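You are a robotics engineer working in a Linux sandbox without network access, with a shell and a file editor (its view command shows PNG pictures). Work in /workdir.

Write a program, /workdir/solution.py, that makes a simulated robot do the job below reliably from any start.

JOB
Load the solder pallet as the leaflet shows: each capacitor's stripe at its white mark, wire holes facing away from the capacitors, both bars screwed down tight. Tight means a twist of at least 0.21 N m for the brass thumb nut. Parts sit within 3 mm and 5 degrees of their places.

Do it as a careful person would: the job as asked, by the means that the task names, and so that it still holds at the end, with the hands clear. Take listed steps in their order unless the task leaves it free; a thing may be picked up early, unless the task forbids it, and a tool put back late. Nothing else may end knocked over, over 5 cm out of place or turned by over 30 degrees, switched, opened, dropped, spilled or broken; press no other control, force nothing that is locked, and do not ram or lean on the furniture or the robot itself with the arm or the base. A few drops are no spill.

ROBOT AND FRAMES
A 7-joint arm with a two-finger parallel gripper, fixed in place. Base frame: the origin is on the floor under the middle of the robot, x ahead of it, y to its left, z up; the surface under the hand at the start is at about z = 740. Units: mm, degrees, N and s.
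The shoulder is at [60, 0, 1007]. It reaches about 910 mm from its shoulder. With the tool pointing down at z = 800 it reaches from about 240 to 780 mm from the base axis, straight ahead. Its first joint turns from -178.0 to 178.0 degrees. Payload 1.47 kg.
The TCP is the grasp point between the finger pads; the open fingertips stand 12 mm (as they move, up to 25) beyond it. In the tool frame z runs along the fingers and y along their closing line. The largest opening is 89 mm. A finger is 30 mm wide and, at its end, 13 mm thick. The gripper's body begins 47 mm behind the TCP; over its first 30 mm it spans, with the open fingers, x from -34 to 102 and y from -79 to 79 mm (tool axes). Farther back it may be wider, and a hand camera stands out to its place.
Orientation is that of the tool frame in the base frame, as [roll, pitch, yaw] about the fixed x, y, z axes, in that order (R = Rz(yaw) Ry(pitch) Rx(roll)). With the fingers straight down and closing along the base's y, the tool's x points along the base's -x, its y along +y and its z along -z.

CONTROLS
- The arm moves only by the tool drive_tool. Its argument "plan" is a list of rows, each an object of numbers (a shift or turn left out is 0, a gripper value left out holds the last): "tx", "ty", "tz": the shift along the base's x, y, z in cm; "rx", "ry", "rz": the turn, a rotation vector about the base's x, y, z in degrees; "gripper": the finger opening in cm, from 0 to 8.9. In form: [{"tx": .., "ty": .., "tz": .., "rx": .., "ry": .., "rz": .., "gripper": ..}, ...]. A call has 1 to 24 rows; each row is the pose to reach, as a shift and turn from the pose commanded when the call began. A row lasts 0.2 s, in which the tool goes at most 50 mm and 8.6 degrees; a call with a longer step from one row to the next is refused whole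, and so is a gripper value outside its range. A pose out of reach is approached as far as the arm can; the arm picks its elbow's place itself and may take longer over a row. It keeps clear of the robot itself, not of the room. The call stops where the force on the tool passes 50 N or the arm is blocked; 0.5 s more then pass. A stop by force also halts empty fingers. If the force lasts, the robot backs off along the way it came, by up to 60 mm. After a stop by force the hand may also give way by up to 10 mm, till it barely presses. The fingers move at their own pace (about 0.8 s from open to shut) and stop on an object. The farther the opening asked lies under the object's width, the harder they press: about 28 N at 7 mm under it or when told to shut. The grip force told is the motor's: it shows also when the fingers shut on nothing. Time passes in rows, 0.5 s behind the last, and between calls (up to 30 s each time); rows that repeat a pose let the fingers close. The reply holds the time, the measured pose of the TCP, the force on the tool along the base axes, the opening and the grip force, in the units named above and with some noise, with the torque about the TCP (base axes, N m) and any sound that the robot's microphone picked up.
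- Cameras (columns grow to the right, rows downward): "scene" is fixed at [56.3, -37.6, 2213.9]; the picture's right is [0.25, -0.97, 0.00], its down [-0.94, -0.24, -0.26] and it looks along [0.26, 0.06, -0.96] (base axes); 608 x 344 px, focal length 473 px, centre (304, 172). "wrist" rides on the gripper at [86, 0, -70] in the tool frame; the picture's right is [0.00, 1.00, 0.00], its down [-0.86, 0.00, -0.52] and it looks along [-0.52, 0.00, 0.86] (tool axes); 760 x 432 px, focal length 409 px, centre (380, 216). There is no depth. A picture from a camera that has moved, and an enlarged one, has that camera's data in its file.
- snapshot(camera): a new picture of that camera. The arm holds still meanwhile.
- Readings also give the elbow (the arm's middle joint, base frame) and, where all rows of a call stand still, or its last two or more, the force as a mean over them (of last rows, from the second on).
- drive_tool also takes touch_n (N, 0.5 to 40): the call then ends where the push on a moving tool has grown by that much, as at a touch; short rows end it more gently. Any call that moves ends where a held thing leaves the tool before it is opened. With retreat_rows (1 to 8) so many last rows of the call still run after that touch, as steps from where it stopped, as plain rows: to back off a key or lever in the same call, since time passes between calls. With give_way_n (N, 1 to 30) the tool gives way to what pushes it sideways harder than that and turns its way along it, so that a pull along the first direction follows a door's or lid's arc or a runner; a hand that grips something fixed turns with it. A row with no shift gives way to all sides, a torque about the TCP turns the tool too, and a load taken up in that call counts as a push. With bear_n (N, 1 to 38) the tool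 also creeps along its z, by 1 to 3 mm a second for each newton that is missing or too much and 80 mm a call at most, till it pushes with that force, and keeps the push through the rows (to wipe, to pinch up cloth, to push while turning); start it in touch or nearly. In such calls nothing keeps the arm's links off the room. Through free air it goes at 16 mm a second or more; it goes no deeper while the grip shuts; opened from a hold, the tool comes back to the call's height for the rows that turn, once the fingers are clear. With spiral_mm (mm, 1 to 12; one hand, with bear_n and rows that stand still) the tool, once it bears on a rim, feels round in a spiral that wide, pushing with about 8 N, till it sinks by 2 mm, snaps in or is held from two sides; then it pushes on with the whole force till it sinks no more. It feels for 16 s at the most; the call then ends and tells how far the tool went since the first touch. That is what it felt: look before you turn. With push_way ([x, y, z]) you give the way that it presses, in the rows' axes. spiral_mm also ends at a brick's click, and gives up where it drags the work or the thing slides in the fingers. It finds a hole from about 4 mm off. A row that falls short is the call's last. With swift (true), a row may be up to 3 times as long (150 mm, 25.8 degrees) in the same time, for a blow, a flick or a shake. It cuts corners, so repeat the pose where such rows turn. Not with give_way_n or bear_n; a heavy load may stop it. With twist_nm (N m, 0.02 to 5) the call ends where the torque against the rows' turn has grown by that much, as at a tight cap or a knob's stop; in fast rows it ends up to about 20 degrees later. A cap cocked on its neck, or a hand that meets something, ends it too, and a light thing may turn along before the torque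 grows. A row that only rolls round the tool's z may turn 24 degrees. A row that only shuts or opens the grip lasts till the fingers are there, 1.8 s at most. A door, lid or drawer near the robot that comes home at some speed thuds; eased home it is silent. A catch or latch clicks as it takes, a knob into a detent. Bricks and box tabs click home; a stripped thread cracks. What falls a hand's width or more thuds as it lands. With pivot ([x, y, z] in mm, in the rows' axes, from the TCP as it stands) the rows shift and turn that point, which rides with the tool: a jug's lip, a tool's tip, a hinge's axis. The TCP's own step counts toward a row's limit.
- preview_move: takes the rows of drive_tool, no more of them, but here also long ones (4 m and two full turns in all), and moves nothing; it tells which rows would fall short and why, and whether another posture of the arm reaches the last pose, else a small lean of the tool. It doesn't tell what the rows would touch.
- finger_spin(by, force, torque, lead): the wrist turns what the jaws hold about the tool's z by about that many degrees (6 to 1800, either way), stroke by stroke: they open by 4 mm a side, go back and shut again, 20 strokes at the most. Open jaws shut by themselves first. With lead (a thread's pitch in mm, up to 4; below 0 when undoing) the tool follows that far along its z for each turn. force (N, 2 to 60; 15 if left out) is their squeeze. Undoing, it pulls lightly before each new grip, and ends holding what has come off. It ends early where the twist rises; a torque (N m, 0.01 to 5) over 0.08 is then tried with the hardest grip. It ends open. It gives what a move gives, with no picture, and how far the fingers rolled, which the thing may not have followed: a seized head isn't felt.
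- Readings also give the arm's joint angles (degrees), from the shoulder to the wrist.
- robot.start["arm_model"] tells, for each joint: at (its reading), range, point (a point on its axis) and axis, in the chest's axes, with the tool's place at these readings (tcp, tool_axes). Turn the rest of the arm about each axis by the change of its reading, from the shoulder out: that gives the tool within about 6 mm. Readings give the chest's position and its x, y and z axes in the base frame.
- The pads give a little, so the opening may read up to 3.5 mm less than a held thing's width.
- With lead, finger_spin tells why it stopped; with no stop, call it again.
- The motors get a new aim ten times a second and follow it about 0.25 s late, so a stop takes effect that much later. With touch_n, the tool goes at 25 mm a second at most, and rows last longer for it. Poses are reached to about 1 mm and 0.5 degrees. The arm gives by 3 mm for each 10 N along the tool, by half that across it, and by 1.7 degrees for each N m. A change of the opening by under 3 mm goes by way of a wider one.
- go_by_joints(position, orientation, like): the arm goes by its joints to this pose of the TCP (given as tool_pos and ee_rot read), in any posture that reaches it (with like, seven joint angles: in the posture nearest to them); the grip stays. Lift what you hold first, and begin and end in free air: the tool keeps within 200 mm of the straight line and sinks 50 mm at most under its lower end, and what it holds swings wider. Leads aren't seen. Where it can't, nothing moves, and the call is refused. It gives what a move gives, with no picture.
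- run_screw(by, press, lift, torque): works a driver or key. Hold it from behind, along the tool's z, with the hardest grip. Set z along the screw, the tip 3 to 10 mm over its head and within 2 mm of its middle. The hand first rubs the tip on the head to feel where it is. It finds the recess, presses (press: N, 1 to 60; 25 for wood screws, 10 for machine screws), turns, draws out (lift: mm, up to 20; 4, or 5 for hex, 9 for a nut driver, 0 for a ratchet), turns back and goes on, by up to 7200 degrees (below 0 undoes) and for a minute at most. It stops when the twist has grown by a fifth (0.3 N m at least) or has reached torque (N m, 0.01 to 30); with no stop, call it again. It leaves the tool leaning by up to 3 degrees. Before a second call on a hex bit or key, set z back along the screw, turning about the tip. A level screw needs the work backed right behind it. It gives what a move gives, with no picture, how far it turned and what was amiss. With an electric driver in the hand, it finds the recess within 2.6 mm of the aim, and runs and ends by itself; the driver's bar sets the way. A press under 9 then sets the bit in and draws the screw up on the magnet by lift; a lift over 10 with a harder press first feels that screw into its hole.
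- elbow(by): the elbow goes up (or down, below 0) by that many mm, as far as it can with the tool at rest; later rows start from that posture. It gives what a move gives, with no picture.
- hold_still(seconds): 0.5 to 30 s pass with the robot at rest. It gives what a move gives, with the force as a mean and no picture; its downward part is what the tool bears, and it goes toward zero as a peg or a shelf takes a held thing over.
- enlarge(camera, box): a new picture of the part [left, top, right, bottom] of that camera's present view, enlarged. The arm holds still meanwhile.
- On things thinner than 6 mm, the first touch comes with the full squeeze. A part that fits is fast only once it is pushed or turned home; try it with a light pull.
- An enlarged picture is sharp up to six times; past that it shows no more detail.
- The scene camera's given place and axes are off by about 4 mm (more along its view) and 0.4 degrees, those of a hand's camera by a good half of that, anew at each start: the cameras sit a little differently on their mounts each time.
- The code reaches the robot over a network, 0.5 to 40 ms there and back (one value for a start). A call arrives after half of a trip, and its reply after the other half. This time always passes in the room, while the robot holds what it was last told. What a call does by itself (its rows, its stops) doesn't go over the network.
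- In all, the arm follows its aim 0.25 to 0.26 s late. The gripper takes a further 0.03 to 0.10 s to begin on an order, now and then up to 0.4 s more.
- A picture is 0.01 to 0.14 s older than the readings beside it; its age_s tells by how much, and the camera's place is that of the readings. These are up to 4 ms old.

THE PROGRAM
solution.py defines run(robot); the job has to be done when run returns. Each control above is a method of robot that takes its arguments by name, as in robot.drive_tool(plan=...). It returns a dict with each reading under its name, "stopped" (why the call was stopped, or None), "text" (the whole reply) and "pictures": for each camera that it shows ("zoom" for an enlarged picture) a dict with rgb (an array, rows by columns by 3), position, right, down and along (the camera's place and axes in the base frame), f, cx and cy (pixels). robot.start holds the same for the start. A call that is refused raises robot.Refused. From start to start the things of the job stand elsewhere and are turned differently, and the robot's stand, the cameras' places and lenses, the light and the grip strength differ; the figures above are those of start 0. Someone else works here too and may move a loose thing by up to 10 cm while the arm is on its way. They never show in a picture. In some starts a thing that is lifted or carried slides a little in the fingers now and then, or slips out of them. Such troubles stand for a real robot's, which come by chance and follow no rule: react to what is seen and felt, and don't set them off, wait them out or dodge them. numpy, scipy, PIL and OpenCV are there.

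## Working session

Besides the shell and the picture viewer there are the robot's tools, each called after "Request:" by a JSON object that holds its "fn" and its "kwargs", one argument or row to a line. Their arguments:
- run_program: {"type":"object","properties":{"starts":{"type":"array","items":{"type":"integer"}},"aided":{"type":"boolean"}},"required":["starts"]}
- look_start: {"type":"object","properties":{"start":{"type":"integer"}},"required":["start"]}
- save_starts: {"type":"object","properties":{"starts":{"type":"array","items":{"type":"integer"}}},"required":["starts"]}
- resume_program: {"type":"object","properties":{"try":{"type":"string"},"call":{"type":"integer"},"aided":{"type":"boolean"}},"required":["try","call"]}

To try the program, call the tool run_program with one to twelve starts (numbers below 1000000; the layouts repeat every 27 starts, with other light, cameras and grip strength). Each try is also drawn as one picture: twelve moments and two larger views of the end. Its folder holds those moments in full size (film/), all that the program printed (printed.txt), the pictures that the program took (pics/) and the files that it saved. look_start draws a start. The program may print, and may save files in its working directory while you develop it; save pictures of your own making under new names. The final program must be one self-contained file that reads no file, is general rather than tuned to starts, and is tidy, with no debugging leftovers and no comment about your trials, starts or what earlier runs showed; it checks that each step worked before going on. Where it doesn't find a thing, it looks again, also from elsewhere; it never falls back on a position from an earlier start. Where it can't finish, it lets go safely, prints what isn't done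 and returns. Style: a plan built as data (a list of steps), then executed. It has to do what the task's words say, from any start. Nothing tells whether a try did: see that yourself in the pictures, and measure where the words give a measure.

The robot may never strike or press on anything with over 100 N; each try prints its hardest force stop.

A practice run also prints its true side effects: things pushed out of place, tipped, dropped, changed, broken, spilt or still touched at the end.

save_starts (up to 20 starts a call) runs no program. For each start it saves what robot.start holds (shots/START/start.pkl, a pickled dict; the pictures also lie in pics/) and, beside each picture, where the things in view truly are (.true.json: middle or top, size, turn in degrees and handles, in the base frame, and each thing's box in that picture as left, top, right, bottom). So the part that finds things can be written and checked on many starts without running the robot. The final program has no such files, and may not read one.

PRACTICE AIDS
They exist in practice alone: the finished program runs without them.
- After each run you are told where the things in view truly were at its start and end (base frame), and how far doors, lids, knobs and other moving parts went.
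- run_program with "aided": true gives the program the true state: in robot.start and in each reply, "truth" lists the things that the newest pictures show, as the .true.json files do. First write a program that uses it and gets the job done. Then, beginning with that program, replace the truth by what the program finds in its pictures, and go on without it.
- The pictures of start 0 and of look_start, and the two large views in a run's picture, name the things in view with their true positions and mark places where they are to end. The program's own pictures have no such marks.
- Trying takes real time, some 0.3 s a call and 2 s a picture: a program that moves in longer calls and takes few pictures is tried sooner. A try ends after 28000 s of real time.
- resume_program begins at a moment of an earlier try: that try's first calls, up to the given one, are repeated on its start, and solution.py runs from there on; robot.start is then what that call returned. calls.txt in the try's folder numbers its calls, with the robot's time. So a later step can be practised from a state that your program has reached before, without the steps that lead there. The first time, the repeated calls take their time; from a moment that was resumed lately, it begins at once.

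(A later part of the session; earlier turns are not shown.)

```bash
cd /workdir && cat src/32_eye.py src/35_grasp.py
```

```text
class Eye:
    """The wrist camera, with what is known of its mount and of the light."""

    def __init__(self, arm):
        self.arm, self.offset, self.mount = arm, np.zeros(3), np.eye(4)
        self.finder = Picture(arm.robot.start["pictures"]["wrist"], arm.tool, arm.gap)
        self.on_tool, self.grey = inverse(arm.tool) @ self.finder.told, self.finder.grey

    def corrected(self, picture):
        camera = shift(*-self.offset) @ picture.told
        picture.camera, picture.tool, picture.grey = camera @ self.mount, camera @ inverse(self.on_tool), self.grey
        return picture

    def align(self, pictures):
        """Finds the steady offset between the places told for the camera and those read for the tool."""
        terms = np.vstack([np.hstack([picture.reading[:3, :3], np.eye(3)]) for picture in pictures])
        gaps = np.concatenate([picture.told[:3, 3] - picture.reading[:3, 3] for picture in pictures])
        self.on_tool[:3, 3], self.offset = np.linalg.lstsq(terms, gaps, rcond=None)[0].reshape(2, 3)
        turns = [picture.reading[:3, :3].T @ picture.told[:3, :3] for picture in pictures]
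        self.on_tool[:3, :3] = Rotation.from_matrix(turns).mean().as_matrix()

    def look(self):
        data = self.arm.call("snapshot", camera="wrist")["pictures"]["wrist"]
        return self.corrected(Picture(data, self.arm.tool, self.arm.gap))

    def look_closely(self, points, margin):
        """An enlarged picture of the points, with margin mm round them."""
        self.finder.camera = self.arm.tool @ self.on_tool @ self.mount
        size, pixels = np.array(self.finder.rgb.shape[1::-1]), self.finder.project(points)
        half = np.ptp(pixels, axis=0) / 2 + margin * self.finder.scale(points).mean()
        half = size * np.clip((half / size).max(), 1 / 8, 1 / 2)
        if half[0] > 0.45 * size[0]:
            return self.look()
        middle = np.clip((pixels.min(0) + pixels.max(0)) / 2, half, size - half)
        box = [*map(float, middle - half), *map(float, middle + half)]
        data = self.arm.call("enlarge", camera="wrist", box=box)["pictures"]["zoom"]
        return self.corrected(Picture(data, self.arm.tool, self.arm.gap))

    def pose_to_see(self, point, distance, heading, straight_down=False, lean=0):
        """Where the tool has to be for a point to lie in the middle of the picture; lean swings it outward."""
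        along = self.on_tool[:3, 2]
        tool = tool_pose((0, 0, 0), heading, lean * np.cross(outward(point), UP))
        tool = tool @ turn("y", straight_down * np.degrees(np.arctan2(-along[0], along[2])))
        return shift(*point - carry(tool, self.on_tool[:3, 3] + distance * along)) @ tool

    def viewpoints(self, point, distance):
        """Tool poses in reach from which a point is seen from all round, the easiest first."""
        tools = np.array([self.pose_to_see(point, distance, bearing(outward(point)) + side, *slant)
                          for side in range(-150, 180, 30)
                          for slant in ((False, 0), (True, 0), (False, -20), (False, 15), (False, 30), (False, 42))])
        costs = strain(tools) + [(180 - lean_of(tool)) / 15 + norm(turn_between(self.arm.tool, tool)) / 90 for tool in tools]
        return [tools[i] for i in np.argsort(costs) if np.isfinite(costs[i])]


# ---------------------------------------------------------------- choosing how to take hold

SPARE_OPENING, MOST_LEAN = 8.0, 61.0
DETOUR, AWKWARD = 5.0, 17.0  # the cost of setting a part down on the way; a cost at which a second detour pays
MARGINS = ((0, 9.0), (1.5, 4.0), (3, 1.5), (5, 0.5), (8, 0.0))  # free room round the hand, and its cost
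Grasp = namedtuple("Grasp", "tool width cost")  # the tool's pose in the part's frame
Move = namedtuple("Move", "cost grasp goal")


def hand_points(width, gap):
    """Points on the hand (tool frame), opened to gap and as long as when it has shut on width."""
    tip, points = fingertip(width), [patch(34, 0, 136, 158, -47, 16, 18)]
    for side in (-1, 1):
        points.append(patch(0, side * (gap / 2 + 6.8), 30.5, 13.6, tip, 8, 4))
        points += [patch(0, side * (gap / 2 + 6.8), 30.5, 13.6, tip - back, 2, 3) for back in range(6, 42, 6)]
        points += [patch(0, side * (gap / 2 + 13.6), 15, 0, tip - back, 3, 1) for back in range(8, 42, 8)]
        points.append(patch(0, side * (gap / 2 + 25), 36, 26, tip - 42, 6, 5))
    points += [patch(32, 0, 165, 158, z, 2, 6) for z in (-77, -120)]
    points += [circle(0, 0, 62, z, 10) for z in (-160, -210, -260)]
    return np.vstack(points)


def is_plain(tool):
    """Whether the tool points straight down, well within the arm's reach."""
    return lean_of(tool) > 175 and 260 < radius_of(tool[:3, 3]) < 680


def grasps_of(kind, slanted):
    """The ways to hold a part: from above it, or else from every side."""
    grasps = []
    for rank, (angle, width) in enumerate(kind.grips):
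        if angle is None and not slanted:
            continue
        closing = turn("x", 90) if angle is None else turn("z", angle - 90)
        for flip, slant in product((0, 180), np.arange(-180, 180, 10) if slanted else [0]):
            frame = shift(*kind.middle) @ closing @ turn("y", slant) @ turn("x", 180) @ turn("z", flip)
            for depth, aside in product((2, 0, -2.5, -5), (0, -5, 5, -10, 10) if slanted else (0, -5, 5)):
                cost = 0.5 * (2 - depth) + 0.25 * abs(aside) + (0.3 * rank if kind.period else 0) + 2 * (angle is None)
                grasps.append(Grasp(frame @ shift(aside, 0, depth - fingertip(width)), width, cost))
    return grasps


class Room:
    """How much room the hand has among the things, judged by a map of heights."""

    def __init__(self, heights):
        self.heights = heights
        self.grown = [cv2.dilate(heights, cv2.getStructuringElement(cv2.MORPH_ELLIPSE, (int(2 * margin) | 1,) * 2)) + 1.2
                      for margin, _ in MARGINS]

    def crowding(self, poses, points):
        """For each pose, the cost of the room that is left round the points; infinite where they touch."""
        placed = np.einsum("nij,kj->nki", poses[:, :3, :3], points) + poses[:, None, :3, 3]
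        costs, left = np.full(len(poses), np.inf), np.arange(len(poses))
        for grown, (_, cost) in zip(self.grown, MARGINS):
            left = left[(placed[left, :, 2] > heights_at(grown, placed[left])).all(1)]
            costs[left] = cost
        return costs

    def costs(self, grasps, part):
        """What each grasp of a part at this pose costs, by the hand's lean, the arm's strain and room."""
        tools = part @ np.array([grasp.tool for grasp in grasps])
        widths = np.array([grasp.width for grasp in grasps])
        lean = np.degrees(np.arccos(np.clip(-tools[:, 2, 2], -1, 1)))
        costs = np.where(lean < MOST_LEAN, (lean / 25) ** 2 + np.maximum(strain(tools), strain(shift(z=40) @ tools)), np.inf)
        for width in set(widths):
            some = np.flatnonzero((widths == width) & np.isfinite(costs))
            for chunk in np.array_split(some, len(some) // 500 + 1):
                costs[chunk] += self.crowding(tools[chunk], hand_points(width, width + SPARE_OPENING))
        return costs


def free_spots(scene, room, kind):
    """Bare places on the table, between things that stand on it, where a part can be set down."""
    fences = ConvexHull(np.array(scene.footing)).equations
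    radius = float(np.linalg.norm((kind.shape.vertices - kind.shape.middle)[:, :2], axis=1).max())
    spots = patch(500, 0, 600, 1200, TABLE_Z, 61, 121)
    bare = heights_at(cv2.distanceTransform((room.heights < TABLE_Z + 0.5).astype(np.uint8), cv2.DIST_L2, 3), spots)
    inside = -(spots[:, :2] @ fences[:, :2].T + fences[:, 2]).max(1)
    out = np.linalg.norm((spots - SHOULDER)[:, :2], axis=1)
    merit = np.minimum(bare, radius + 70) + np.minimum(inside, 30) - 0.25 * np.maximum(0, abs(out - 480) - 110)
    merit[(bare < min(radius, 50) + 6) | (inside < 0) | (out > 680) | (out < 260)] = -np.inf
    chosen = []
    while len(chosen) < 5 and np.isfinite(merit.max()):
        chosen.append(spots[merit.argmax()])
        merit[np.linalg.norm(spots - chosen[-1], axis=1) < 70] = -np.inf
    return chosen


def by_cost(moves, extra=0.0):
    return sorted((move._replace(cost=move.cost + extra) for move in moves), key=lambda move: move.cost)


def moves_to(goals, grasps, costs, room):
    """Each grasp with each goal that leaves the hand room, the best first."""
    moves = []
    for goal, extra in goals:
        total = costs + extra + room.costs(grasps, goal)
        moves += [Move(total[i], grasps[i], goal) for i in np.flatnonzero(np.isfinite(total))]
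    return by_cost(moves)


def moves_to_table(scene, room, kind, rests, grasps, costs):
    """Moves that leave a part on a free spot, lying in one of these ways, its top rather away from the robot."""
    spots, moves = free_spots(scene, room, kind), []
    for rest in rests:
        lean = np.array([180 - lean_of(rest @ grasp.tool) for grasp in grasps])
        promise = np.where(lean < MOST_LEAN, costs + (lean / 25) ** 2, np.inf)
        some = [i for i in np.argsort(promise)[:240] if np.isfinite(promise[i])]
        goals = [(resting(kind.shape, rest, yaw, spot), 0.3 * rank) for rank, spot in enumerate(spots) for yaw in range(0, 360, 30)]
        goals = [(goal, extra + 4 * max(0, -goal[:3, 2] @ outward(goal[:3, 3]))) for goal, extra in goals
                 if room.crowding(shift(z=2) @ goal[None], kind.shape.points[::2])[0] <= 0.5]
        if some:
            moves += moves_to(goals, [grasps[i] for i in some], costs[some], room)
    return by_cost(moves)


def taking_costs(room, thing, grasps, tool):
    """What each grasp costs where the part lies, with a little for turning the hand."""
    tools = thing.pose @ np.array([grasp.tool for grasp in grasps])
    turning = np.arccos(((np.einsum("nij,ij->n", tools[:, :3, :3], tool[:3, :3]) - 1) / 2).clip(-1, 1))
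    return room.costs(grasps, thing.pose) + [grasp.cost for grasp in grasps] + 0.3 * turning


def moves_for(scene, thing, seats, tool):
    """Ways to move a part, in falling order of worth: to its seat, upright onto the table, or at least free."""
    kind, room = thing.kind, Room(scene.heights(without=thing))
    seats, grasps = [(seat, 0) for seat in seats], grasps_of(kind, False)

    def via_table(rests):
        slanted = grasps_of(kind, True)
        return moves_to_table(scene, room, kind, rests, slanted, taking_costs(room, thing, slanted, tool))

    if lean_of(thing.pose) < 3:
        seating = moves_to(seats, grasps, np.array([grasp.cost for grasp in grasps]), room)
        if seating:
            direct = moves_to(seats, grasps, taking_costs(room, thing, grasps, tool), room)
            yield from (move for move in direct if move.cost < seating[0].cost + DETOUR + 1)
            yield from by_cost(direct + by_cost(via_table([UPRIGHT]), seating[0].cost + DETOUR))
        return
    raising = via_table([UPRIGHT])
    yield from (move for move in raising if move.cost < AWKWARD)
    laying = via_table([rest for rest in kind.rests if abs(rest[2, 2]) < 0.5])
    yield from by_cost(raising + ([] if thing.laid else by_cost(laying, AWKWARD - DETOUR)))
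    yield from via_table([turn(axis, angle) for axis in "xy" for angle in (-12, 12)])
    yield from laying
    yield from via_table([OVERTURNED])
```

```bash
cd /workdir && cat src/40_work.py
```

```text
# ---------------------------------------------------------------- the work

HOVER = 60.0  # this far behind a grasp, the part lies in the middle of the picture
FLIGHT_LEVELS = TABLE_Z + np.array([56.0, 84.0, 120.0, 180.0, 280.0])
THREAD_START, THREAD_PITCH, TIGHTENING_NM = 6.6, 1.0, 0.3

Hold = namedtuple("Hold", "thing pose width")  # the part's pose in the tool's frame


class Place:
    """Where a part belongs: at an offset on the board in another place, or on the pallet; rim is its depth."""

    def __init__(self, name, kind, carrier, offset, rim):
        self.name, self.kind, self.carrier, self.offset, self.rim = name, kind, carrier, offset, rim
        self.thing = None


class Work:
    def __init__(self, robot):
        self.arm = Arm(robot)
        self.eye = Eye(self.arm)
        self.scene = Scene()
        self.hold = None

    # ------------------------------------------------------------ getting about

    def outline(self):
        """Points on the hand and on what it holds, in the tool's frame."""
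        points = hand_points(min(self.arm.gap, 30), self.arm.gap)
        return np.vstack([points, carry(self.hold.pose, self.hold.thing.kind.shape.points[::3])]) if self.hold else points

    def clearance(self, gap=None):
        """A test of whether tool poses keep the hand, and its load, well above everything."""
        points = self.outline() if gap is None else np.vstack([self.outline(), hand_points(gap, gap)])
        heights = cv2.dilate(self.scene.heights(self.hold and self.hold.thing), np.ones((21, 21))) + 10
        heights = np.maximum(heights, FLIGHT_LEVELS[0] - 3)

        def is_clear(poses):
            placed = np.array([carry(pose, points) for pose in poses])
            return (placed[..., 2] > heights_at(heights, placed)).all()

        return points, is_clear

    def travel(self, goal, gap=None, keep_clear=False):
        """Goes up, across and down to a pose by a low way that is clear; with keep_clear it may stay higher."""
        points, is_clear = self.clearance(gap)
        for _ in range(20 * keep_clear):
            if not is_clear([goal]):
                goal = shift(z=8) @ goal
        way = None
        for level, *pulls in sorted(product(FLIGHT_LEVELS, (0, 130), (0, 130)), key=lambda way: way[0] + 0.5 * sum(way[1:])):
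            ends = [shift(z=max(0, level - carry(pose, points)[:, 2].min())) @ pose for pose in (self.arm.tool, goal)]
            stops = [ends[0], *(shift(x=-pull) @ end for end, pull in zip(ends, pulls) if pull), ends[1]]
            across = self.arm.route(stops, 12)[len(self.arm.route(ends[:1], 12)) - 1:]
            if is_clear(across):
                reached = in_reach(np.array(across), 10).all()
                way = stops if reached or way is None else way
                if reached:
                    break
        if way is None:
            log("  no way", brief(self.arm.tool), brief(goal))  # debug
            raise Trouble("there is no clear way for the hand")
        strayed = abs(self.arm.reply["joint angles"][2]) > 30
        if (strayed or gap is not None) and norm(way[0] - self.arm.tool) > 1:
            self.arm.move(way[0], rest=1)
        if strayed:
            self.arm.call("elbow", by=300)
        self.arm.move(*(pose for pose, after in zip(way, way[1:] + [goal]) if norm(pose - after) > 0.01), goal, gap=gap)

    def view(self, point, distance, heading, straight_down=False):
        self.travel(self.eye.pose_to_see(np.asarray(point, float), distance, heading, straight_down), 89, keep_clear=True)
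        return self.eye.look()

    # ------------------------------------------------------------ finding things

    def overview(self):
        """Pictures from straight above, along the whole width of the workplace."""
        pallet, side = self.scene.fixtures[PALLET], np.sign(self.arm.tool[1, 3]) or 1
        return [self.view(pallet[:3, 3] + [50, side * y, 0], 420, side * heading, True)
                for y, heading in ((420, 90), (210, 90), (0, 90), (0, -90), (-210, -90), (-420, -90))]

    def find_pallet(self):
        for x, y, heading in ((440, 0, 0), (480, 150, 90), (480, -150, -90), (480, -400, -90), (600, 0, 0), (480, 400, 90)):
            picture = self.view((x, y, TABLE_Z), 480, heading, True)
            picture.grey = np.percentile(picture.rgb.mean(2), 35) * np.array([1.07, 1.02, 0.91])
            for yaws in (range(-99, -80, 3), range(0, 360, 4)):
                _, pose = self.scene.find_fixture(PALLET, [picture], yaws)
                if pose is not None:
                    spots, colours = picture.spots_of(PALLET, pose)
                    grey = picture.colours_at(picture.project(spots[colours == "grey"]))
                    picture.grey = np.median(grey, 0) if len(grey) else picture.grey
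                    log("pallet", brief(pose), agreement(PALLET, pose, [picture]), picture.grey)  # debug
                    if score_of(PALLET, pose, [picture]) > SURE:
                        self.eye.grey = picture.grey
                        return self.scene.add_fixture(PALLET, pose)
        raise Trouble("the pallet is nowhere to be seen")

    def survey(self):
        """Measures the camera's mount on the pallet, then finds the tray, the leaflet and the parts."""
        pictures = self.overview()
        pallet = self.scene.fixtures[PALLET]
        corners_seen = sorted((carry(pallet, (x, y, PLATE)) for x, y in POCKETS), key=lambda point: bearing(point - pallet[:3, 3]))
        if self.arm.tool[1, 3] > pallet[1, 3]:
            corners_seen.reverse()
        close = [self.view(point, 225, bearing(point - pallet[:3, 3])) for point in corners_seen]
        self.eye.align(pictures + close)
        showing = [picture for picture in map(self.eye.corrected, pictures + close) if len(picture.edges_of(PALLET, pallet)[0]) > 250]
        self.eye.mount, pallet, misses = calibrate(PALLET, pallet, showing)
        log("mount", self.eye.offset, self.eye.mount[:3, 3], turn_between(np.eye(4), self.eye.mount), brief(pallet), misses)  # debug
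        if np.median(misses) > 1:
            raise Trouble("the pictures of the pallet disagree")
        self.scene.add_fixture(PALLET, pallet)
        pictures = [self.eye.corrected(picture) for picture in pictures]
        for shape in (TRAY, LEAFLET):
            for yaws in (range(-102, -77, 6), range(0, 180, 6)):
                score, pose = self.scene.find_fixture(shape, pictures, yaws)
                log("fixture", shape is TRAY, score, brief(pose) if pose is not None else "")  # debug
                if score > 0.35:
                    self.scene.add_fixture(shape, pose)
                    break
        self.scene.update(pictures)
        log("FOUND", [(kind.name, [round(thing.score, 2) for thing in self.scene.of_kind(kind)]) for kind in KINDS])  # debug

    def loose(self, kind):
        return [thing for thing in self.scene.of_kind(kind) if not thing.seated]

    def look_around(self, point):
        """Brings the scene up to date round a point, from two sides."""
        point = np.array([*point[:2], TABLE_Z])
        outward = bearing(point - SHOULDER)
        near = point - max(0, norm((point - SHOULDER)[:2]) - 640) * unit((point - SHOULDER) * [1, 1, 0])
        self.scene.update([self.view(near, 330, outward + side, True) for side in (-60, 60)])

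    def choose(self, kind):
        """The loose part of a kind to try next; if none is known, it is looked for further and further."""
        pallet = self.scene.fixtures[PALLET][:3, 3]
        searches = [lambda: self.scene.update(self.overview()),
                    *(lambda offset=offset: self.look_around(pallet + offset)
                      for offset in ((0, 0, 0), (0, 300, 0), (0, -300, 0), (-200, 0, 0), (200, 0, 0), (200, 400, 0), (200, -400, 0)))]
        while not self.loose(kind):
            if not searches:
                raise Trouble(f"no {kind.name} is to be seen")
            searches.pop(0)()
        return min(self.loose(kind), key=lambda thing: 3 * thing.failures + (lean_of(thing.pose) > 3) - min(thing.score, SURE)
                   + norm(thing.middle - pallet) / 2000)

    def examine(self, thing):
        """Measures a part under the hand; if it is not as expected, from more sides."""
        kind, scene = thing.kind, self.scene
        shape = kind.shape
        pictures = [self.eye.look_closely(carry(thing.pose, shape.vertices), 14)]
        score, pose = scene.confirm(thing, pictures)
        others = scene.bodies(thing.middle, thing)
        free = refine(shape, pose, pictures, (2, 2, 2, 5, 5, 3), reach=1.5, others=others)
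        gain = score_of(shape, free, pictures, others) - score
        log("  examine", kind.name, score, brief(pose), "free", gain, brief(free))  # debug
        askew = gain > 0.05 and (norm(turn_between(pose, free)) > 3 or abs(free[2, 3] - pose[2, 3]) > 2.5)
        if score < SURE or askew or (lean_of(pose) > 3 and not thing.studied):
            score, pose, pictures = self.study(thing, pictures)
        if score < LIKELY:
            scene.things.remove(thing)
            scene.mirages.append((kind, thing.middle))
            raise Trouble(f"the {kind.name} is not where it was seen")
        if kind is CAPACITORS and lean_of(pose) < 3:
            pose = turned_to_stripe(pose, pictures)
            log("  stripe", brief(pose))  # debug
        elif not kind.period and lean_of(pose) >= 3:
            pose = pose @ turn("z", bearing(pose[2, :2]) - 90)
        thing.pose, thing.score = pose, score

    def study(self, thing, pictures):
        """Looks at a part from two more sides and tries every way it may lie: (score, pose, pictures)."""
        kind, scene, point = thing.kind, self.scene, thing.middle
        shape, start = kind.shape, self.arm.tool
        heading, swing = heading_and_swing(start)
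        for side in (-80, 80, -140, 140, -35, 35):
            tool = shift(z=25) @ turned_about(start, point, side * UP)
            tool = tool if in_reach(tool) else turned_about(shift(z=25) @ start, point, side * start[:3, 2])
            if len(pictures) < 3 and in_reach(tool) and self.arm.reaches(tool):
                self.travel(tool, 89, keep_clear=True)
                pictures.append(self.eye.look_closely(carry(thing.pose, shape.vertices), 28))
        best = scene.confirm(thing, pictures)
        pixel = pictures[-1].project(point)
        best = best_of([best, scene.fit(kind, kind.rests, pictures[-1], pixel, 18, pictures, thing)])
        others = scene.bodies(point, thing)
        free = refine(shape, best[1], pictures, FREE, reach=3, others=others)
        score, pose = best_of([(score_of(shape, free, pictures, others), free),
                               scene.fit_leaning(kind, pictures[-1], pixel, 18, pictures, thing) if best[0] < 0.6 else (0, None)])
        log("  study", kind.name, best[0], brief(best[1]), "free", score, brief(pose))  # debug
        thing.studied = True
        return *best_of([best, (score - 0.05, pose)]), pictures

    # ------------------------------------------------------------ taking and leaving

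    def plan(self, thing, seats):
        """The best move for a part that the arm can follow."""
        refused = []
        for move in moves_for(self.scene, thing, seats, self.arm.tool):
            tools = [thing.pose @ move.grasp.tool, move.goal @ move.grasp.tool]
            if any(norm(turn_between(tool, other)) < 6 and norm(tool - other) < 15 for tool in tools for other in refused + thing.missed):
                continue
            log("  move", move.cost, move.grasp.width, brief(tools[0]), "->", brief(tools[1]))  # debug
            refused += [tool for tool in tools if not is_plain(tool) and not self.arm.reaches(shift(z=HOVER) @ tool, tool)]
            if not any(tool is other for tool in tools for other in refused):
                return move
            if len(refused) > 30:
                break
        raise Trouble(f"there is no way to take the {thing.kind.name}")

    def hover_over(self, thing, seats):
        """Goes to where a part can be seen well: behind the grasp that it seems to call for."""
        try:
            tool = thing.pose @ self.plan(thing, seats).grasp.tool @ shift(z=-HOVER)
        except Trouble:
            outward = bearing(thing.middle - SHOULDER)
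            views = [self.eye.pose_to_see(thing.middle, 190, outward + side, down) for down in (False, True) for side in (0, 90, -90, 170)]
            tool = next((tool for tool in views if in_reach(tool)), views[0])
        self.travel(tool, 60, keep_clear=True)

    def take(self, thing, grasp, lift=True):
        tool, shape = thing.pose @ grasp.tool, thing.kind.shape
        out = unit(UP - tool[:3, 1] * tool[2, 1])
        above = (carry(thing.pose, shape.vertices) @ out).max() - (carry(tool, hand_points(grasp.width, 0)) @ out).min() + 4
        self.travel(shift(*out * above) @ tool, grasp.width + SPARE_OPENING)
        self.arm.settle(shift(*out * above) @ tool, 0.7)
        self.arm.feel(-out * above, 6, 4)
        if (self.arm.tool[:3, 3] - tool[:3, 3]) @ out > 2.5:
            thing.missed.append(tool)
            raise Trouble(f"something is in the fingers' way at the {thing.kind.name}")
        self.arm.set_gap(grasp.width - 8)
        if abs(self.arm.gap - grasp.width) > 3:
            self.arm.set_gap(grasp.width + SPARE_OPENING)
            raise Trouble(f"the fingers did not shut on the {thing.kind.name}")
        pose = inverse(self.arm.tool) @ thing.pose
        pose[1, 3] -= carry(pose, thing.kind.middle)[1]
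        self.hold = Hold(thing, pose, grasp.width)
        if lean_of(thing.pose) < 3:
            picture = self.eye.look_closely(carry(thing.pose, shape.vertices), 6)
            others = self.scene.bodies(thing.middle, thing)
            seen = refine(shape, self.arm.tool @ pose, [picture], (1, 1, 0, 0, 0, 1.5 * bool(thing.kind.period)), reach=1.5, others=others)
            log("  in hand", score_of(shape, seen, [picture], others), (inverse(picture.tool) @ seen - pose)[:3, 3], turn_between(self.arm.tool @ pose, seen))  # debug
            self.hold = Hold(thing, inverse(picture.tool) @ seen, grasp.width)
        if lift:
            self.arm.move(shift(z=8) @ self.arm.tool, rest=1, step=8)

    def holds(self):
        return self.hold is not None and abs(self.arm.gap - self.hold.width) < 4

    def check_hold(self):
        """Sees whether the part has slid or turned between the pads, and notes where it is now."""
        thing, pose, width = self.hold
        if not self.holds():
            raise Trouble(f"the {thing.kind.name} has slipped out")
        shape = thing.kind.shape
        picture = self.eye.look_closely(carry(self.arm.tool @ pose, shape.vertices), 10)
        tool, old = picture.tool, picture.tool @ pose

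        def fitted(start, reach):
            found = refine(shape, start, [picture], (3, 0.2, 3, 0, 8, 0), tool[:3, :3], reach)
            return score_of(shape, found, [picture]), found

        before, best = score_of(shape, old, [picture]), fitted(old, 1.5)
        if best[0] < max(SURE, 0.8 * thing.score):
            pivot = carry(tool, (0, 0, 15))
            starts = [shift(*tool[:3, :3] @ (x, 0, z)) @ turned_about(old, pivot, angle * tool[:3, 1])
                      for x, z, angle in product((-5, 0, 5), (0, 4, 8), (-20, -8, 0, 8, 20))]
            best = best_of([best, *(fitted(start, 3) for start in starts)])
        moved = abs(picture.project(carry(best[1], shape.vertices)) - picture.project(carry(old, shape.vertices))).max() / picture.scale(old[:3, 3])
        log("  hold", before, best[0], moved, (inverse(tool) @ best[1] - pose)[:3, 3], turn_between(old, best[1]) @ tool[:3, :3])  # debug
        if moved > 0.6 and best[0] > before + 0.08:
            self.hold = Hold(thing, inverse(tool) @ best[1], width)
            log("  SLID")  # debug
        if best[0] < 0.2:
            raise Trouble(f"the {thing.kind.name} is not as it should be in the fingers")

    def let_go(self):
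        """Opens the fingers and draws back to where the part can be seen."""
        thing, pose, width = self.hold
        thing.pose, thing.studied, thing.missed, self.hold = self.arm.tool @ pose, False, [], None
        self.arm.set_gap(width + SPARE_OPENING)
        tool = self.arm.tool
        self.arm.move(shift(*unit(UP - tool[:3, 1] * tool[2, 1]) * HOVER) @ tool, step=20)

    def set_down(self, goal):
        thing = self.hold.thing
        self.travel(shift(z=40) @ goal @ inverse(self.hold.pose))
        self.check_hold()
        tool = goal @ inverse(self.hold.pose)
        self.arm.move(shift(z=14) @ tool)
        self.arm.feel(-22 * UP, 4)
        if self.arm.tool[2, 3] > tool[2, 3] + 8:
            raise Trouble(f"the spot for the {thing.kind.name} is not free")
        self.let_go()
        rest = min(thing.kind.rests, key=lambda rest: norm(rest[2] - goal[2] * [1, 1, 1, 0]))
        thing.pose = resting(thing.kind.shape, rest, bearing((goal @ inverse(rest))[:3, 0]), thing.middle * [1, 1, 0] + TABLE_Z * UP)

    def put_aside(self):
        """Leaves the held part on a free spot, as upright as it can."""
        thing, pose, width = self.hold
        room, kind = Room(self.scene.heights(without=thing)), thing.kind
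        for rest in kind.rests:
            for move in moves_to_table(self.scene, room, kind, [rest], [Grasp(inverse(pose), width, 0)], np.zeros(1))[:40:8]:
                try:
                    return self.set_down(move.goal)
                except Trouble:
                    if not self.holds():
                        return None
        raise Trouble(f"there is no free spot for the {kind.name}")

    def recover(self, point, thorough):
        """After a mishap: frees the hand and looks at how things stand."""
        if self.holds():
            self.put_aside()
        if self.hold:
            point = self.arm.tool[:3, 3]
            self.scene.things.remove(self.hold.thing)
            self.hold = None
        self.look_around(point)
        if thorough:
            self.scene.update(self.overview())

    # ------------------------------------------------------------ putting parts in their places

    def carrier_of(self, place):
        """The shape and pose of what the place is on."""
        return (BOARDS.shape, place.carrier.thing.pose) if place.carrier else (PALLET, self.scene.fixtures[PALLET])

    def seats_of(self, place):
        """The poses in which a part is right in its place."""
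        seat = self.carrier_of(place)[1] @ shift(*place.offset)
        return [seat @ turn("z", angle) for angle in range(0, 360, 30 if place.kind is NUTS else place.kind.period or 360)]

    def sight_carrier(self, place, without):
        """Measures the board or pallet anew from here, so that the camera's errors cancel."""
        shape, pose = self.carrier_of(place)
        others = [body for body in self.scene.bodies(self.arm.tool[:3, 3], without) if body[1] is not pose and body[0] is not PALLET]
        if self.hold:
            others.append((self.hold.thing.kind.shape, self.arm.tool @ self.hold.pose))
        picture = self.eye.look()
        seen = refine(shape, pose, [picture], (1.5, 1.5, 0, 0, 0, 0.7), reach=1.8, others=others)
        edges = agreement(shape, seen, [picture], others)[0]
        log("  carrier", edges, (seen - pose)[:2, 3], turn_between(pose, seen)[2])  # debug
        if edges > 0.3 and place.carrier:
            place.carrier.thing.pose = seen
        elif edges > 0.3:
            self.scene.fixtures[PALLET] = seen

    def insert(self, place, seat):
        """Lowers the held part into its place, feeling for the bottom."""
        arm, thing = self.arm, self.hold.thing
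        for attempt in range(6):
            tool = seat @ inverse(self.hold.pose)
            if attempt == 0:
                self.travel(shift(z=place.rim + 14) @ tool)
            else:
                arm.move(shift(z=tool[2, 3] + place.rim + 8 - arm.tool[2, 3]) @ arm.tool)
            self.check_hold()
            self.sight_carrier(place, thing)
            seat = min(self.seats_of(place), key=lambda other: norm(other - seat))
            tool = seat @ inverse(self.hold.pose)
            if 180 - lean_of(tool) > 12:
                raise Trouble(f"the {thing.kind.name} has turned in the fingers")
            arm.move(shift(z=place.rim + 1.5) @ tool)
            arm.settle(shift(z=place.rim + 1.5) @ tool)

            def height():
                return (arm.tool @ self.hold.pose)[2, 3] - seat[2, 3]

            arm.feel(-(height() + 4) * UP, 5, 1.0)
            for force in (8, 12):
                if 0.7 < height() < place.rim - 0.8:
                    arm.feel(-(height() + 5) * UP, force, 1.0)
            if attempt >= 2 and abs(height() - place.rim) < 2:
                arm.drive([arm.tool] * 3, bear_n=9, spiral_mm=3)
            log("  insert", attempt, "height", height(), (arm.tool - tool)[:2, 3], turn_between(tool, arm.tool))  # debug
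            if height() < (2.8 if place.kind is NUTS else 1.5) and self.holds():  # the thread holds a nut that has sunk
                self.let_go()
                thing.pose = seat
                return
        raise Trouble(f"the {thing.kind.name} does not go into its place")

    def sits_in(self, thing, place):
        seat = min(self.seats_of(place), key=lambda seat: norm(turn_between(seat, thing.pose)))
        miss, twist = thing.pose[:3, 3] - seat[:3, 3], turn_between(seat, thing.pose) * [1, 1, place.kind is not NUTS]
        log("  sits", place.name, miss, twist)  # debug
        return norm(miss) < 2.2 and norm(twist) < 3.2

    def fill(self, place):
        """Puts a part into its place and sees that it is there, whatever comes between."""
        thing, mishaps, upset = None, 0, None
        for _ in range(14):
            try:
                if upset is not None:
                    self.recover(upset, mishaps % 3 == 0)
                    thing = upset = None
                if thing not in self.scene.things:
                    thing = self.choose(place.kind)
                self.hover_over(thing, self.seats_of(place))
                self.examine(thing)
                if not self.sits_in(thing, place):
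                    seats = self.seats_of(place)
                    move = self.plan(thing, seats)
                    self.take(thing, move.grasp)
                    if not any(move.goal is seat for seat in seats):
                        self.set_down(move.goal)
                        continue
                    self.insert(place, move.goal)
                    self.examine(thing)
                if self.sits_in(thing, place):
                    thing.seated, place.thing = True, thing
                    return
            except Trouble as trouble:
                log("TROUBLE", trouble)  # debug
                if thing is None and mishaps > 2:
                    raise
                mishaps, upset = mishaps + 1, self.arm.tool[:3, 3] if thing is None else thing.middle
                if thing is not None:
                    thing.failures += 1
        raise Trouble(f"no {place.kind.name} could be put there")

    def tighten(self, place):
        """Turns a thumb nut down till it is tight, and sees that it stands on its bar."""
        thing, arm = place.thing, self.arm
        tool = tool_pose(thing.pose[:3, 3] + (7 + fingertip(27.4)) * UP, azimuth(thing.pose))
        self.take(thing, Grasp(inverse(thing.pose) @ tool, 27.4, 0), lift=False)
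        self.hold = None
        for _ in range(6):
            reply = arm.call("finger_spin", by=1080, force=15, torque=TIGHTENING_NM, lead=THREAD_PITCH)
            if "torque asked for" in (reply["stopped"] or ""):
                break
        else:
            raise Trouble("the thumb nut does not come tight")
        arm.move(shift(z=HOVER) @ arm.tool, step=20)
        thing.pose = shift(z=-THREAD_START) @ thing.pose
        self.examine(thing)

    def withdraw(self):
        if self.holds():
            self.put_aside()
        self.hold = None
        self.travel(tool_pose((380, 0, TABLE_Z + 260), 0), 89)
```

```bash
cd /workdir && cat src/50_plan.py build.py rl.py ll.py lv.py t9.py lib.py
```

```text
# ---------------------------------------------------------------- the plan

Step = namedtuple("Step", "words action arguments")


def make_plan():
    """The steps in the leaflet's order."""
    names = ("far left", "far right", "near left", "near right")
    boards = [Place(f"the {name} pocket", BOARDS, None, (x, y, PLATE), 3.7) for name, (x, y) in zip(names, POCKETS)]
    relays = (BLUE_RELAYS, BLUE_RELAYS, BLACK_RELAYS, BLACK_RELAYS)
    parts = [Place(f"its seat on the {name} board", kind, board, (*seat, BOARD), rim)
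             for kinds, seat, rim in ((relays, RELAY_SEAT, 6.9), ([CAPACITORS] * 4, CAPACITOR_SEAT, 6.6), ([TERMINALS] * 4, TERMINAL_SEAT, 6.0))
             for name, kind, board in zip(names, kinds, boards)]
    rows = list(zip(("left", "right"), POST_ROWS))
    bars = [Place(f"the {side} posts", BARS, None, (x, 0, POST), STUD - POST) for side, x in rows]
    nuts = [Place(f"the {side} stud", NUTS, None, (x, 0, POST + BAR + THREAD_START), STUD - POST - BAR - THREAD_START) for side, x in rows]

    def filling(place):
        return Step(f"put a {place.kind.name} on {place.name}", Work.fill, (place,))

    return [Step("find the pallet", Work.find_pallet, ()),
            Step("find the parts", Work.survey, ()),
            *map(filling, boards + parts + bars),
            *(step for nut in nuts for step in (filling(nut), Step(f"screw down the nut on {nut.name}", Work.tighten, (nut,)))),
            Step("take the hand away", Work.withdraw, ())]


def run(robot):
    work, steps = Work(robot), make_plan()
    try:
        while steps:
            log("STEP", steps[0].words, "cpu", _time.process_time())  # debug
            steps[0].action(work, *steps[0].arguments)
            steps.pop(0)
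    except Trouble as trouble:
        print(f"Stopped: {trouble}.")
        print("Not done: " + "; ".join(step.words for step in steps[:4]) + ".")
        try:
            work.withdraw()
        except Trouble as trouble:
            print(f"The hand is not clear: {trouble}.")
import glob,sys,re
final='final' in sys.argv
extra=[a for a in sys.argv[1:] if a.endswith('.py')]
fs=sorted(glob.glob('src/*.py'))
s=''.join(open(f).read() for f in fs if not(final and 'debug' in f))+''.join('\n\n'+open(f).read() for f in extra)
if final: s=''.join(l for l in s.splitlines(True) if not l.rstrip().endswith('# debug'))
open('solution.py','w').write(s); compile(s,'solution.py','exec'); print(len(s.splitlines()),'lines')
# rl.py RUN [start..]: summary of the logs of a run
import sys,glob,re
run=sys.argv[1]
for d in sorted(glob.glob(f'runs/{run}_start*'),key=lambda d:int(d.split('start')[1])):
    s=d.split('start')[1]
    if len(sys.argv)>2 and s not in sys.argv[2:]: continue
    try: L=open(d+'/log.txt').read().splitlines()
    except Exception: print(s,'no log'); continue
    steps=[l for l in L if l.startswith('STEP')]; calls=[l for l in L if l.startswith('   #')]
    ins=[int(l.split()[1]) for l in L if l.startswith('  insert')]
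    print(f'== {s}: steps {len(steps)} last "{steps[-1][5:]}" calls {len(calls)} retries {sum(i>0 for i in ins)} slid {sum("SLID" in l for l in L)} study {sum(l.startswith("  study") for l in L)}')
    n=0;st=''
    for i,l in enumerate(L):
        if l.startswith('   #'): n=l.split()[0]
        if l.startswith('STEP'): st=l[5:].split(' cpu')[0].replace('put a ','').replace('its seat on the ','')
        if l.startswith('TROUBLE') or 'SLID' in l: print('    ',i+1,n,st,'|',l[:150].strip())
# ll.py RUN START from to : compact log lines
import sys,re
L=open(f'runs/{sys.argv[1]}_start{sys.argv[2]}/log.txt').read().splitlines()
for l in L[int(sys.argv[3])-1:int(sys.argv[4])]:
    if l.startswith('   #'):
        if ' enlarge ' in l or ' snapshot ' in l: l='   '+l.split()[0]+' '+l.split()[2][:4]
        else:
            l=re.sub(r'^   (#\d+) \S+ ','   \\1 ',l).replace('drive_tool','d').replace("'touch_n': ",'t').replace('the force on the tool changed by as much as was asked','touch')
            l=re.sub(r'; the commanded pose.*?(\[|$)',' \\1',l); l=re.sub(r'\s+',' ',l); l='   '+l.replace('stopped in row','row').strip()
            if len(sys.argv)<6: l=re.sub(r' F \[.*?\]','',l)
    print(l[:230])
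# helpers to load the pictures of a run by call number
from lib import *
import re
def pics_of(d):
    fs=sorted(glob.glob(f'{d}/pics/*.png'),key=lambda f:int(f.split('/')[-1].split('_')[0]))[2:]
    ns=[int(l.split()[0][1:]) for l in open(d+'/log.txt') if l.startswith('   #') and (' snapshot ' in l or ' enlarge ' in l)]
    return dict(zip(ns,fs))
def show(d,ns,cols=3,w=640,out='view/a.png'):
    P=pics_of(d); mont([cv2.resize(cv2.imread(P[n]),(w,w*432//760),interpolation=cv2.INTER_AREA) for n in ns],cols,out,ns)
if __name__=='__main__':
    d=f'runs/{sys.argv[1]}_start{sys.argv[2]}'; ns=[int(a) for a in sys.argv[3:]]
    if not ns: print(list(pics_of(d)))
    else: show(d,ns,3 if len(ns)!=4 else 2,560 if len(ns)>2 else 760)
from lv import *
import re
def setup(run,s):
    d=f'runs/{run}_start{s}'; L=open(d+'/log.txt').read()
    m=re.search(r'^mount \[(.*?)\] \[(.*?)\] \[(.*?)\] \((.*?)\| (\S+)',L,re.M); v=[np.array(g.split(),float) for g in m.groups()]
    grey=np.array(re.findall(r'^pallet .*\[(.*?)\]$',L,re.M)[-1].split(),float)
    X=shift(*v[1])@spin(v[2]); P=pics_of(d)
    def pic(n,gap=88.5):
        p=load(P[n],X,gap,grey); p.camera=shift(*-v[0])@p.camera; p.tool=shift(*-v[0])@p.tool; return p
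    return pic,P,shift(*v[3])@turn('z',v[4][0]),L
if __name__=='__main__':
  ims=[]
  for s in (44,49):
    pic,P,pal,L=setup('018',s)
    m=re.findall(r'fixture False \S+ \((.*?)\| (\S+)',L)[-1]; T=shift(*map(float,m[0].split()))@turn('z',float(m[1]))@turn('x',60)
    u,v=np.meshgrid(np.arange(-220,220,.6),np.arange(200,-10,-.6)); pts=carry(T,np.stack([u,v,0*u],-1))
    best=np.zeros(u.shape+(3,),np.float32)
    for n in list(P)[2:6]:
        p=pic(n); ok=p.shows(pts.reshape(-1,3)).reshape(u.shape); c=p.colours_at(p.project(pts)); best[ok]=c[ok]
    im=best[:,:,::-1].astype(np.uint8).copy()
    for x in range(-200,201,50): cv2.putText(im,str(x),(int((x+220)/.6)-10,345),0,.4,(255,0,255)); cv2.line(im,(int((x+220)/.6),325),(int((x+220)/.6),335),(255,0,255))
    for y in range(0,200,25): cv2.putText(im,'-'+str(y),(0,int((200-y)/.6)+4),0,.4,(255,0,255))
    ims.append(im)
  cv2.imwrite('view/a.png',np.hstack(ims))
import numpy as np,cv2,json,glob,sys,time
__name__,_n='__offline__',__name__
for f in sorted(glob.glob('src/*.py')): exec(compile(open(f).read(),f,'exec'))
__name__=_n
from mont import mont
MOUNT=np.eye(4); MOUNT[:3,:3]=np.array([[0,1,0],[-.855,0,-.518],[-.518,0,.855]]).T; MOUNT[:3,3]=[85.5,0,-70]
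def load(f,X=np.eye(4),gap=88.5,grey=None):
    d=json.load(open(f[:-4]+'.json')); d['rgb']=cv2.imread(f)[:,:,::-1]
    p=Picture(d,np.eye(4),gap); p.camera=p.told@X; p.name=f
    p.tool=p.told@inverse(MOUNT)
    if grey is not None: p.grey=grey
    return p
def draw(p,items,k=1,crop=None,r=14):
    im=cv2.imread(p.name) if hasattr(p,'name') else p.rgb[:,:,::-1].astype(np.uint8)
    im=cv2.resize(im,None,fx=k,fy=k,interpolation=cv2.INTER_CUBIC); al=[np.zeros((0,2))]
    for sh,T in items:
        P,_=p.edges_of(sh,T); uv=(p.project(P)+.5)*k-.5; al.append(uv)
        for u,v in uv: cv2.circle(im,(int(u*16),int(v*16)),r,(255,0,255),-1,cv2.LINE_AA,4)
    if crop and len(np.vstack(al)):
        al=np.vstack(al); a=np.maximum(al.min(0)-crop,0).astype(int); b=(al.max(0)+crop).astype(int); im=im[a[1]:b[1],a[0]:b[0]]
    return im
def truth(s): return json.load(open(f'shots/{s%27}/pics/000_scene.true.json'))['things']
STARTS=(0,1,3,6,7,15,17,22,24,37,40,48)
def files(s,kind='wrist',run='009'): return sorted(glob.glob(f'runs/{run}_start{s}/pics/*{kind}.png'))
def agreement(*a): return edge_agreement(*a),colour_agreement(*a)
```

```bash
cd /workdir && python rl.py 018 | cut -c1-200 | awk 'NR<=200' | grep -v "^ *[0-9]* #[0-9]* .*SLID" | awk '{k=$0; sub(/^ *[0-9]+ #[0-9]+ /,"",k); if(k!=p) print; p=k}' | head -70; grep -h "finger_spin" runs/018_start28/log.txt | cut -c1-520 | head -4
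```

```text
== 28: steps 25 last "take the hand away cpu 149.36" calls 636 retries 1 slid 1 study 1
     140 #83 board on the near left pocket | TROUBLE something is in the fingers' way at the board
     192 #119 board on the near right pocket | TROUBLE something is in the fingers' way at the board
     404 #268 black relay on near right board | TROUBLE the black relay is not where it was seen
== 30: steps 14 last "put a capacitor on its seat on the near right board cpu 164.80" calls 552 retries 5 slid 5 study 4
     164 #91 board on the near right pocket | TROUBLE the arm did not get there: stopped in row 17: the held thing left the tool; the commanded pose is now the measured one
     310 #196 blue relay on far right board | TROUBLE the arm did not get there: stopped in row 12: the held thing left the tool; the commanded pose is now the measured one
     587 #391 capacitor on far right board | TROUBLE the capacitor does not go into its place
     717 #480 capacitor on near right board | TROUBLE the arm did not get there: stopped in row 14: the held thing left the tool; the commanded pose is now the measured one
     756 #512 capacitor on near right board | TROUBLE the arm did not get there: stopped in row 18: the held thing left the tool; the commanded pose is now the measured one
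     761 #516 capacitor on near right board | TROUBLE the arm did not get there: None
== 42: steps 5 last "put a board on the near left pocket cpu 102.68" calls 405 retries 0 slid 1 study 2
     86 #45 board on the far left pocket | TROUBLE the arm did not get there: None
     159 #100 board on the far right pocket | TROUBLE the board is not where it was seen
     246 #164 board on the near left pocket | TROUBLE the board is not where it was seen
     258 #174 board on the near left pocket | TROUBLE the arm did not get there: None
== 44: steps 25 last "take the hand away cpu 274.06" calls 736 retries 2 slid 5 study 9
     133 #77 board on the near left pocket | TROUBLE the board is not where it was seen
     182 #110 board on the near right pocket | TROUBLE the board is not where it was seen
     206 #127 board on the near right pocket | TROUBLE the arm did not get there: stopped in row 7: the held thing left the tool; the commanded pose is now the measured one
     289 #183 blue relay on far right board | TROUBLE the blue relay is not where it was seen
     392 #254 black relay on near right board | TROUBLE the arm did not get there: stopped in row 11: the held thing left the tool; the commanded pose is now the measured one
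     592 #384 terminal block on far left board | TROUBLE the arm did not get there: stopped in row 19: the held thing left the tool; the commanded pose is now the measured one
     743 #490 terminal block on near right board | TROUBLE the arm did not get there: stopped in row 6: the force on the tool passed its limit at 50 N (the readings are from after the stop); the comma
== 49: steps 13 last "put a capacitor on its seat on the near left board cpu 99.04" calls 416 retries 6 slid 3 study 1
     513 #332 capacitor on far right board | TROUBLE the capacitor does not go into its place
     589 #388 capacitor on near left board | TROUBLE the arm did not get there: None
== 51: steps 25 last "take the hand away cpu 137.42" calls 657 retries 7 slid 1 study 1
   #597 1047.10 finger_spin 0 {'by': 1080, 'force': 15, 'torque': 0.3, 'lead': 1.0} (526.9 77.0 831.2 | -151.3 lean 0.5) gap 42.40 F [0.0, 0.0, -0.1] q [ 20  12 -12 126   4  42 157]   clock: 1047.1; tool_pos: [526.9, 77.0, 831.2]; ee_rot: [179.5, -0.2, -151.3]; force: [0.0, 0.0, -0.1]; mean force: [0.0, 0.14, 0.04]; torque: [-0.01, -0.01, 0.03]; finger_gap: 42.4; grasp_force: 0.0; joint angles: [20.5, 12.4, -11.5, 126.0, 4.3, 42.3, 157.4]; elbow: [168.1, 30.9, 1283.7]; chest position: [-0.1, 0.1, 1007.0]; chest axe
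   #598 1107.00 finger_spin 0 {'by': 1080, 'force': 15, 'torque': 0.3, 'lead': 1.0} (526.4 76.7 829.4 | -152.0 lean 0.4) gap 41.40 F [0.4, -0.8, -0.6] q [ 22  12 -13 127   5  41 158]   clock: 1107.0; tool_pos: [526.4, 76.7, 829.4]; ee_rot: [179.8, 0.4, -152.0]; force: [0.4, -0.8, -0.6]; mean force: [0.11, -0.1, 0.01]; torque: [0.03, 0.03, 0.02]; finger_gap: 41.4; grasp_force: 0.1; joint angles: [21.8, 12.2, -12.8, 126.9, 4.7, 40.9, 157.8]; elbow: [167.8, 31.2, 1283.8]; chest position: [-0.1, 0.1, 1007.0]; chest axe
   #599 1169.70 finger_spin 0 {'by': 1080, 'force': 15, 'torque': 0.3, 'lead': 1.0} (525.7 78.2 829.1 | 66.3 lean 0.4) gap 41.40 F [0.2, 0.0, 0.4] q [ -2  12  11 127  -3  41 -55]   clock: 1169.7; tool_pos: [525.7, 78.2, 829.1]; ee_rot: [-179.9, -0.4, 66.3]; force: [0.2, 0.0, 0.4]; mean force: [0.13, 0.03, -0.17]; torque: [-0.04, 0.0, 0.02]; finger_gap: 41.4; grasp_force: 0.1; joint angles: [-1.7, 12.2, 11.2, 126.9, -3.0, 41.0, -54.7]; elbow: [171.7, 6.3, 1283.1]; chest position: [-0.1, 0.1, 1007.0]; chest axes: [[1
   #600 1181.30 finger_spin 0 {'by': 1080, 'force': 15, 'torque': 0.3, 'lead': 1.0} (526.6 78.1 829.3 | 61.0 lean 0.3) gap 41.40 F [-0.1, 0.1, 0.4] q [ -1  12  11 127  -3  41 -49] the twist at the wrist rose to the torque asked for  clock: 1181.3; tool_pos: [526.6, 78.1, 829.3]; ee_rot: [-180.0, -0.3, 61.0]; force: [-0.1, 0.1, 0.4]; mean force: [-0.12, 0.11, -0.11]; torque: [0.0, 0.03, 0.03]; finger_gap: 41.4; grasp_force: 0.1; joint angles: [-1.0, 12.3, 10.6, 126.7, -3.0, 41.1, -49.4]; elbow: [170.4, 7.5, 1283.9];
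```

```bash
cd /workdir && for s in 28 44 51; do echo == $s; awk '/^STEP screw/,/^STEP (put|take)/' runs/018_start$s/log.txt | grep -E "finger_spin|examine|in hand|gap 2[67]" | sed -E 's/clock:.*chest axes: \[\[[^;]*;//; s/F \[[^]]*\]//; s/\{[^}]*\}//' | cut -c1-330; done | head -50
```

```text
== 28
   #595 985.40 drive_tool 2  (526.3 77.1 833.2 | 9.3 lean 0.2) gap 27.50  q [ -1  12  11 126  -4  42   3]   
   #596 None enlarge 0  (526.3 77.1 833.2 | 9.3 lean 0.2) gap 27.50 F None q [0]   
  in hand 0.85 [-1.07  0.07  0.48] [ 0.  0. -0.]
   #597 1047.10 finger_spin 0  (526.9 77.0 831.2 | -151.3 lean 0.5) gap 42.40  q [ 20  12 -12 126   4  42 157]    fingers rolled: 1060.0; strokes: 7
   #598 1107.00 finger_spin 0  (526.4 76.7 829.4 | -152.0 lean 0.4) gap 41.40  q [ 22  12 -13 127   5  41 158]    fingers rolled: 900.0; strokes: 6
   #599 1169.70 finger_spin 0  (525.7 78.2 829.1 | 66.3 lean 0.4) gap 41.40  q [ -2  12  11 127  -3  41 -55]    fingers rolled: 529.0; strokes: 7
   #600 1181.30 finger_spin 0  (526.6 78.1 829.3 | 61.0 lean 0.3) gap 41.40  q [ -1  12  11 127  -3  41 -49] the twist at the wrist rose to the torque asked for   fingers rolled: 1.0; strokes: 2; stopped: the twist at the wrist rose to the torque asked for
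  examine thumb nut 0.81 (525.7 76.7 794.6 | 120.0 lean 0.0) free 0.02 (526.0 77.4 795.6 | 120.0 lean 0.8)
   #628 1228.50 drive_tool 2  (526.8 -60.6 833.6 | -7.8 lean 0.3) gap 27.70  q [ 16  12 -23 127   7  42  -4]   
   #629 None enlarge 0  (526.8 -60.6 833.6 | -7.8 lean 0.3) gap 27.70 F None q [0]   
  in hand 0.89 [-1.28  0.13  0.26] [-0.  0. -0.]
   #630 1290.40 finger_spin 0  (526.7 -60.9 832.0 | 179.1 lean 0.9) gap 41.90  q [ 20  14 -29 126  10  43 166]    fingers rolled: 1080.0; strokes: 7
   #631 1349.90 finger_spin 0  (526.9 -61.0 829.7 | -171.4 lean 0.8) gap 41.90  q [ 15  13 -23 127   9  42 157]    fingers rolled: 890.0; strokes: 6
   #632 1416.50 finger_spin 0  (526.8 -61.2 829.2 | -37.8 lean 0.4) gap 41.90  q [  0  12  -8 128   2  40  29]    fingers rolled: 379.0; strokes: 8
   #633 1440.50 finger_spin 0  (525.7 -61.5 829.3 | -132.9 lean 0.1) gap 41.90  q [ 10  12 -18 127   6  41 121] the twist at the wrist rose to the torque asked for   fingers rolled: 88.0; strokes: 4; stopped: the twist at the wrist rose to the torque asked for
  examine thumb nut 0.83 (526.6 -60.3 794.6 | 120.0 lean 0.0) free 0.01 (526.2 -60.6 795.2 | 120.0 lean 0.6)
== 44
  in hand 0.89 [ 0.32 -0.1   0.23] [ 0. -0.  0.]
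   #689 1357.00 finger_spin 0  (377.2 77.2 830.8 | -146.7 lean 0.7) gap 42.10  q [-11 -15  26 157  11  37 153]    stops so far: 1, the hardest at 50 N; fingers rolled: 1060.0; strokes: 7
   #690 1426.30 finger_spin 0  (376.8 77.0 828.3 | -147.5 lean 0.3) gap 42.10  q [-29 -18  46 156  20  39 146]    stops so far: 1, the hardest at 50 N; fingers rolled: 1080.0; strokes: 7
   #691 1447.80 finger_spin 0  (376.6 77.4 828.0 | -31.2 lean 0.4) gap 42.30  q [-15 -15  30 157  12  37  36] the twist at the wrist rose to the torque asked for   stops so far: 1, the hardest at 50 N; fingers rolled: 44.0; strokes: 3; stopped: the twist at the wrist rose to the torque asked for
  examine thumb nut 0.43 (376.7 77.1 795.4 | -90.0 lean 0.3) free 0.00 (376.8 76.9 795.7 | -90.0 lean 0.4)
  in hand 0.89 [ 0.22 -0.12 -0.12] [-0.  0. -0.]
   #731 1569.40 finger_spin 0  (376.8 -61.1 829.5 | -171.2 lean 0.6) gap 42.00  q [-26 -15  16 158   6  36 156]    stops so far: 1, the hardest at 50 N; fingers rolled: 1060.0; strokes: 7
   #732 1629.00 finger_spin 0  (376.3 -61.2 825.9 | -171.5 lean 0.6) gap 42.00  q [-27 -14  18 157   6  37 156]    stops so far: 1, the hardest at 50 N; fingers rolled: 900.0; strokes: 6
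   #733 1662.30 finger_spin 0  (377.2 -61.1 823.9 | 6.5 lean 0.4) gap 42.60  q [ -4 -13  -7 158  -4  36 -15] the twist at the wrist rose to the torque asked for   stops so far: 1, the hardest at 50 N; fingers rolled: 208.0; strokes: 4; stopped: the twist at the wrist rose to the torque asked for
  examine thumb nut 0.86 (375.9 -61.1 794.6 | -90.0 lean 0.0) free 0.00 (376.5 -61.0 795.5 | -90.0 lean 0.3)
== 51
   #604 959.40 drive_tool 2  (475.7 176.4 832.7 | 22.6 lean 0.1) gap 27.70  q [ -3   9  26 131  -6  41   5]   
   #605 None enlarge 0  (475.7 176.4 832.7 | 22.6 lean 0.1) gap 27.70 F None q [0]   
  in hand 0.89 [-0.7  -0.11 -0.06] [ 0.  0. -0.]
   #606 1020.70 finger_spin 0  (477.0 176.7 830.6 | -127.6 lean 0.8) gap 41.80  q [ 22   9   1 130   0  41 150]    fingers rolled: 1050.0; strokes: 7
   #607 1080.50 finger_spin 0  (477.4 177.0 829.0 | -138.2 lean 0.4) gap 42.40  q [ 25   9  -2 131   1  41 160]    fingers rolled: 910.0; strokes: 6
   #608 1114.00 finger_spin 0  (476.6 176.8 829.5 | 40.6 lean 0.8) gap 41.30  q [ 10   9  13 130  -3  41 -15] the twist at the wrist rose to the torque asked for   fingers rolled: 224.0; strokes: 4; stopped: the twist at the wrist rose to the torque asked for
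  examine thumb nut 0.75 (476.2 176.5 794.6 | 120.0 lean 0.0) free 0.00 (476.7 177.2 795.9 | 120.0 lean 0.6)
   #650 1174.80 drive_tool 2  (477.3 38.9 834.3 | 5.0 lean 0.1) gap 27.30  q [-18   3  23 138  -2  39   2]   
   #651 None enlarge 0  (477.3 38.9 834.3 | 5.0 lean 0.1) gap 27.30 F None q [0]   
  in hand 0.91 [-0.85 -0.04 -0.12] [-0.  0. -0.]
   #652 1236.40 finger_spin 0  (476.8 39.1 832.3 | -144.8 lean 0.5) gap 42.30  q [  3   3   3 138  -1  39 151]    fingers rolled: 1050.0; strokes: 7
   #653 1295.80 finger_spin 0  (477.1 39.1 829.1 | -144.8 lean 0.5) gap 42.30  q [  7   4  -2 138   0  39 150]    fingers rolled: 900.0; strokes: 6
   #654 1329.90 finger_spin 0  (476.9 39.0 828.7 | 22.5 lean 0.6) gap 41.50  q [  1   4   4 138   0  39 -17] the twist at the wrist rose to the torque asked for   fingers rolled: 241.0; strokes: 4; stopped: the twist at the wrist rose to the torque asked for
  examine thumb nut 0.76 (476.4 38.7 794.6 | 120.0 lean 0.0) free -0.00 (476.9 38.9 795.6 | 120.0 lean 0.1)
```

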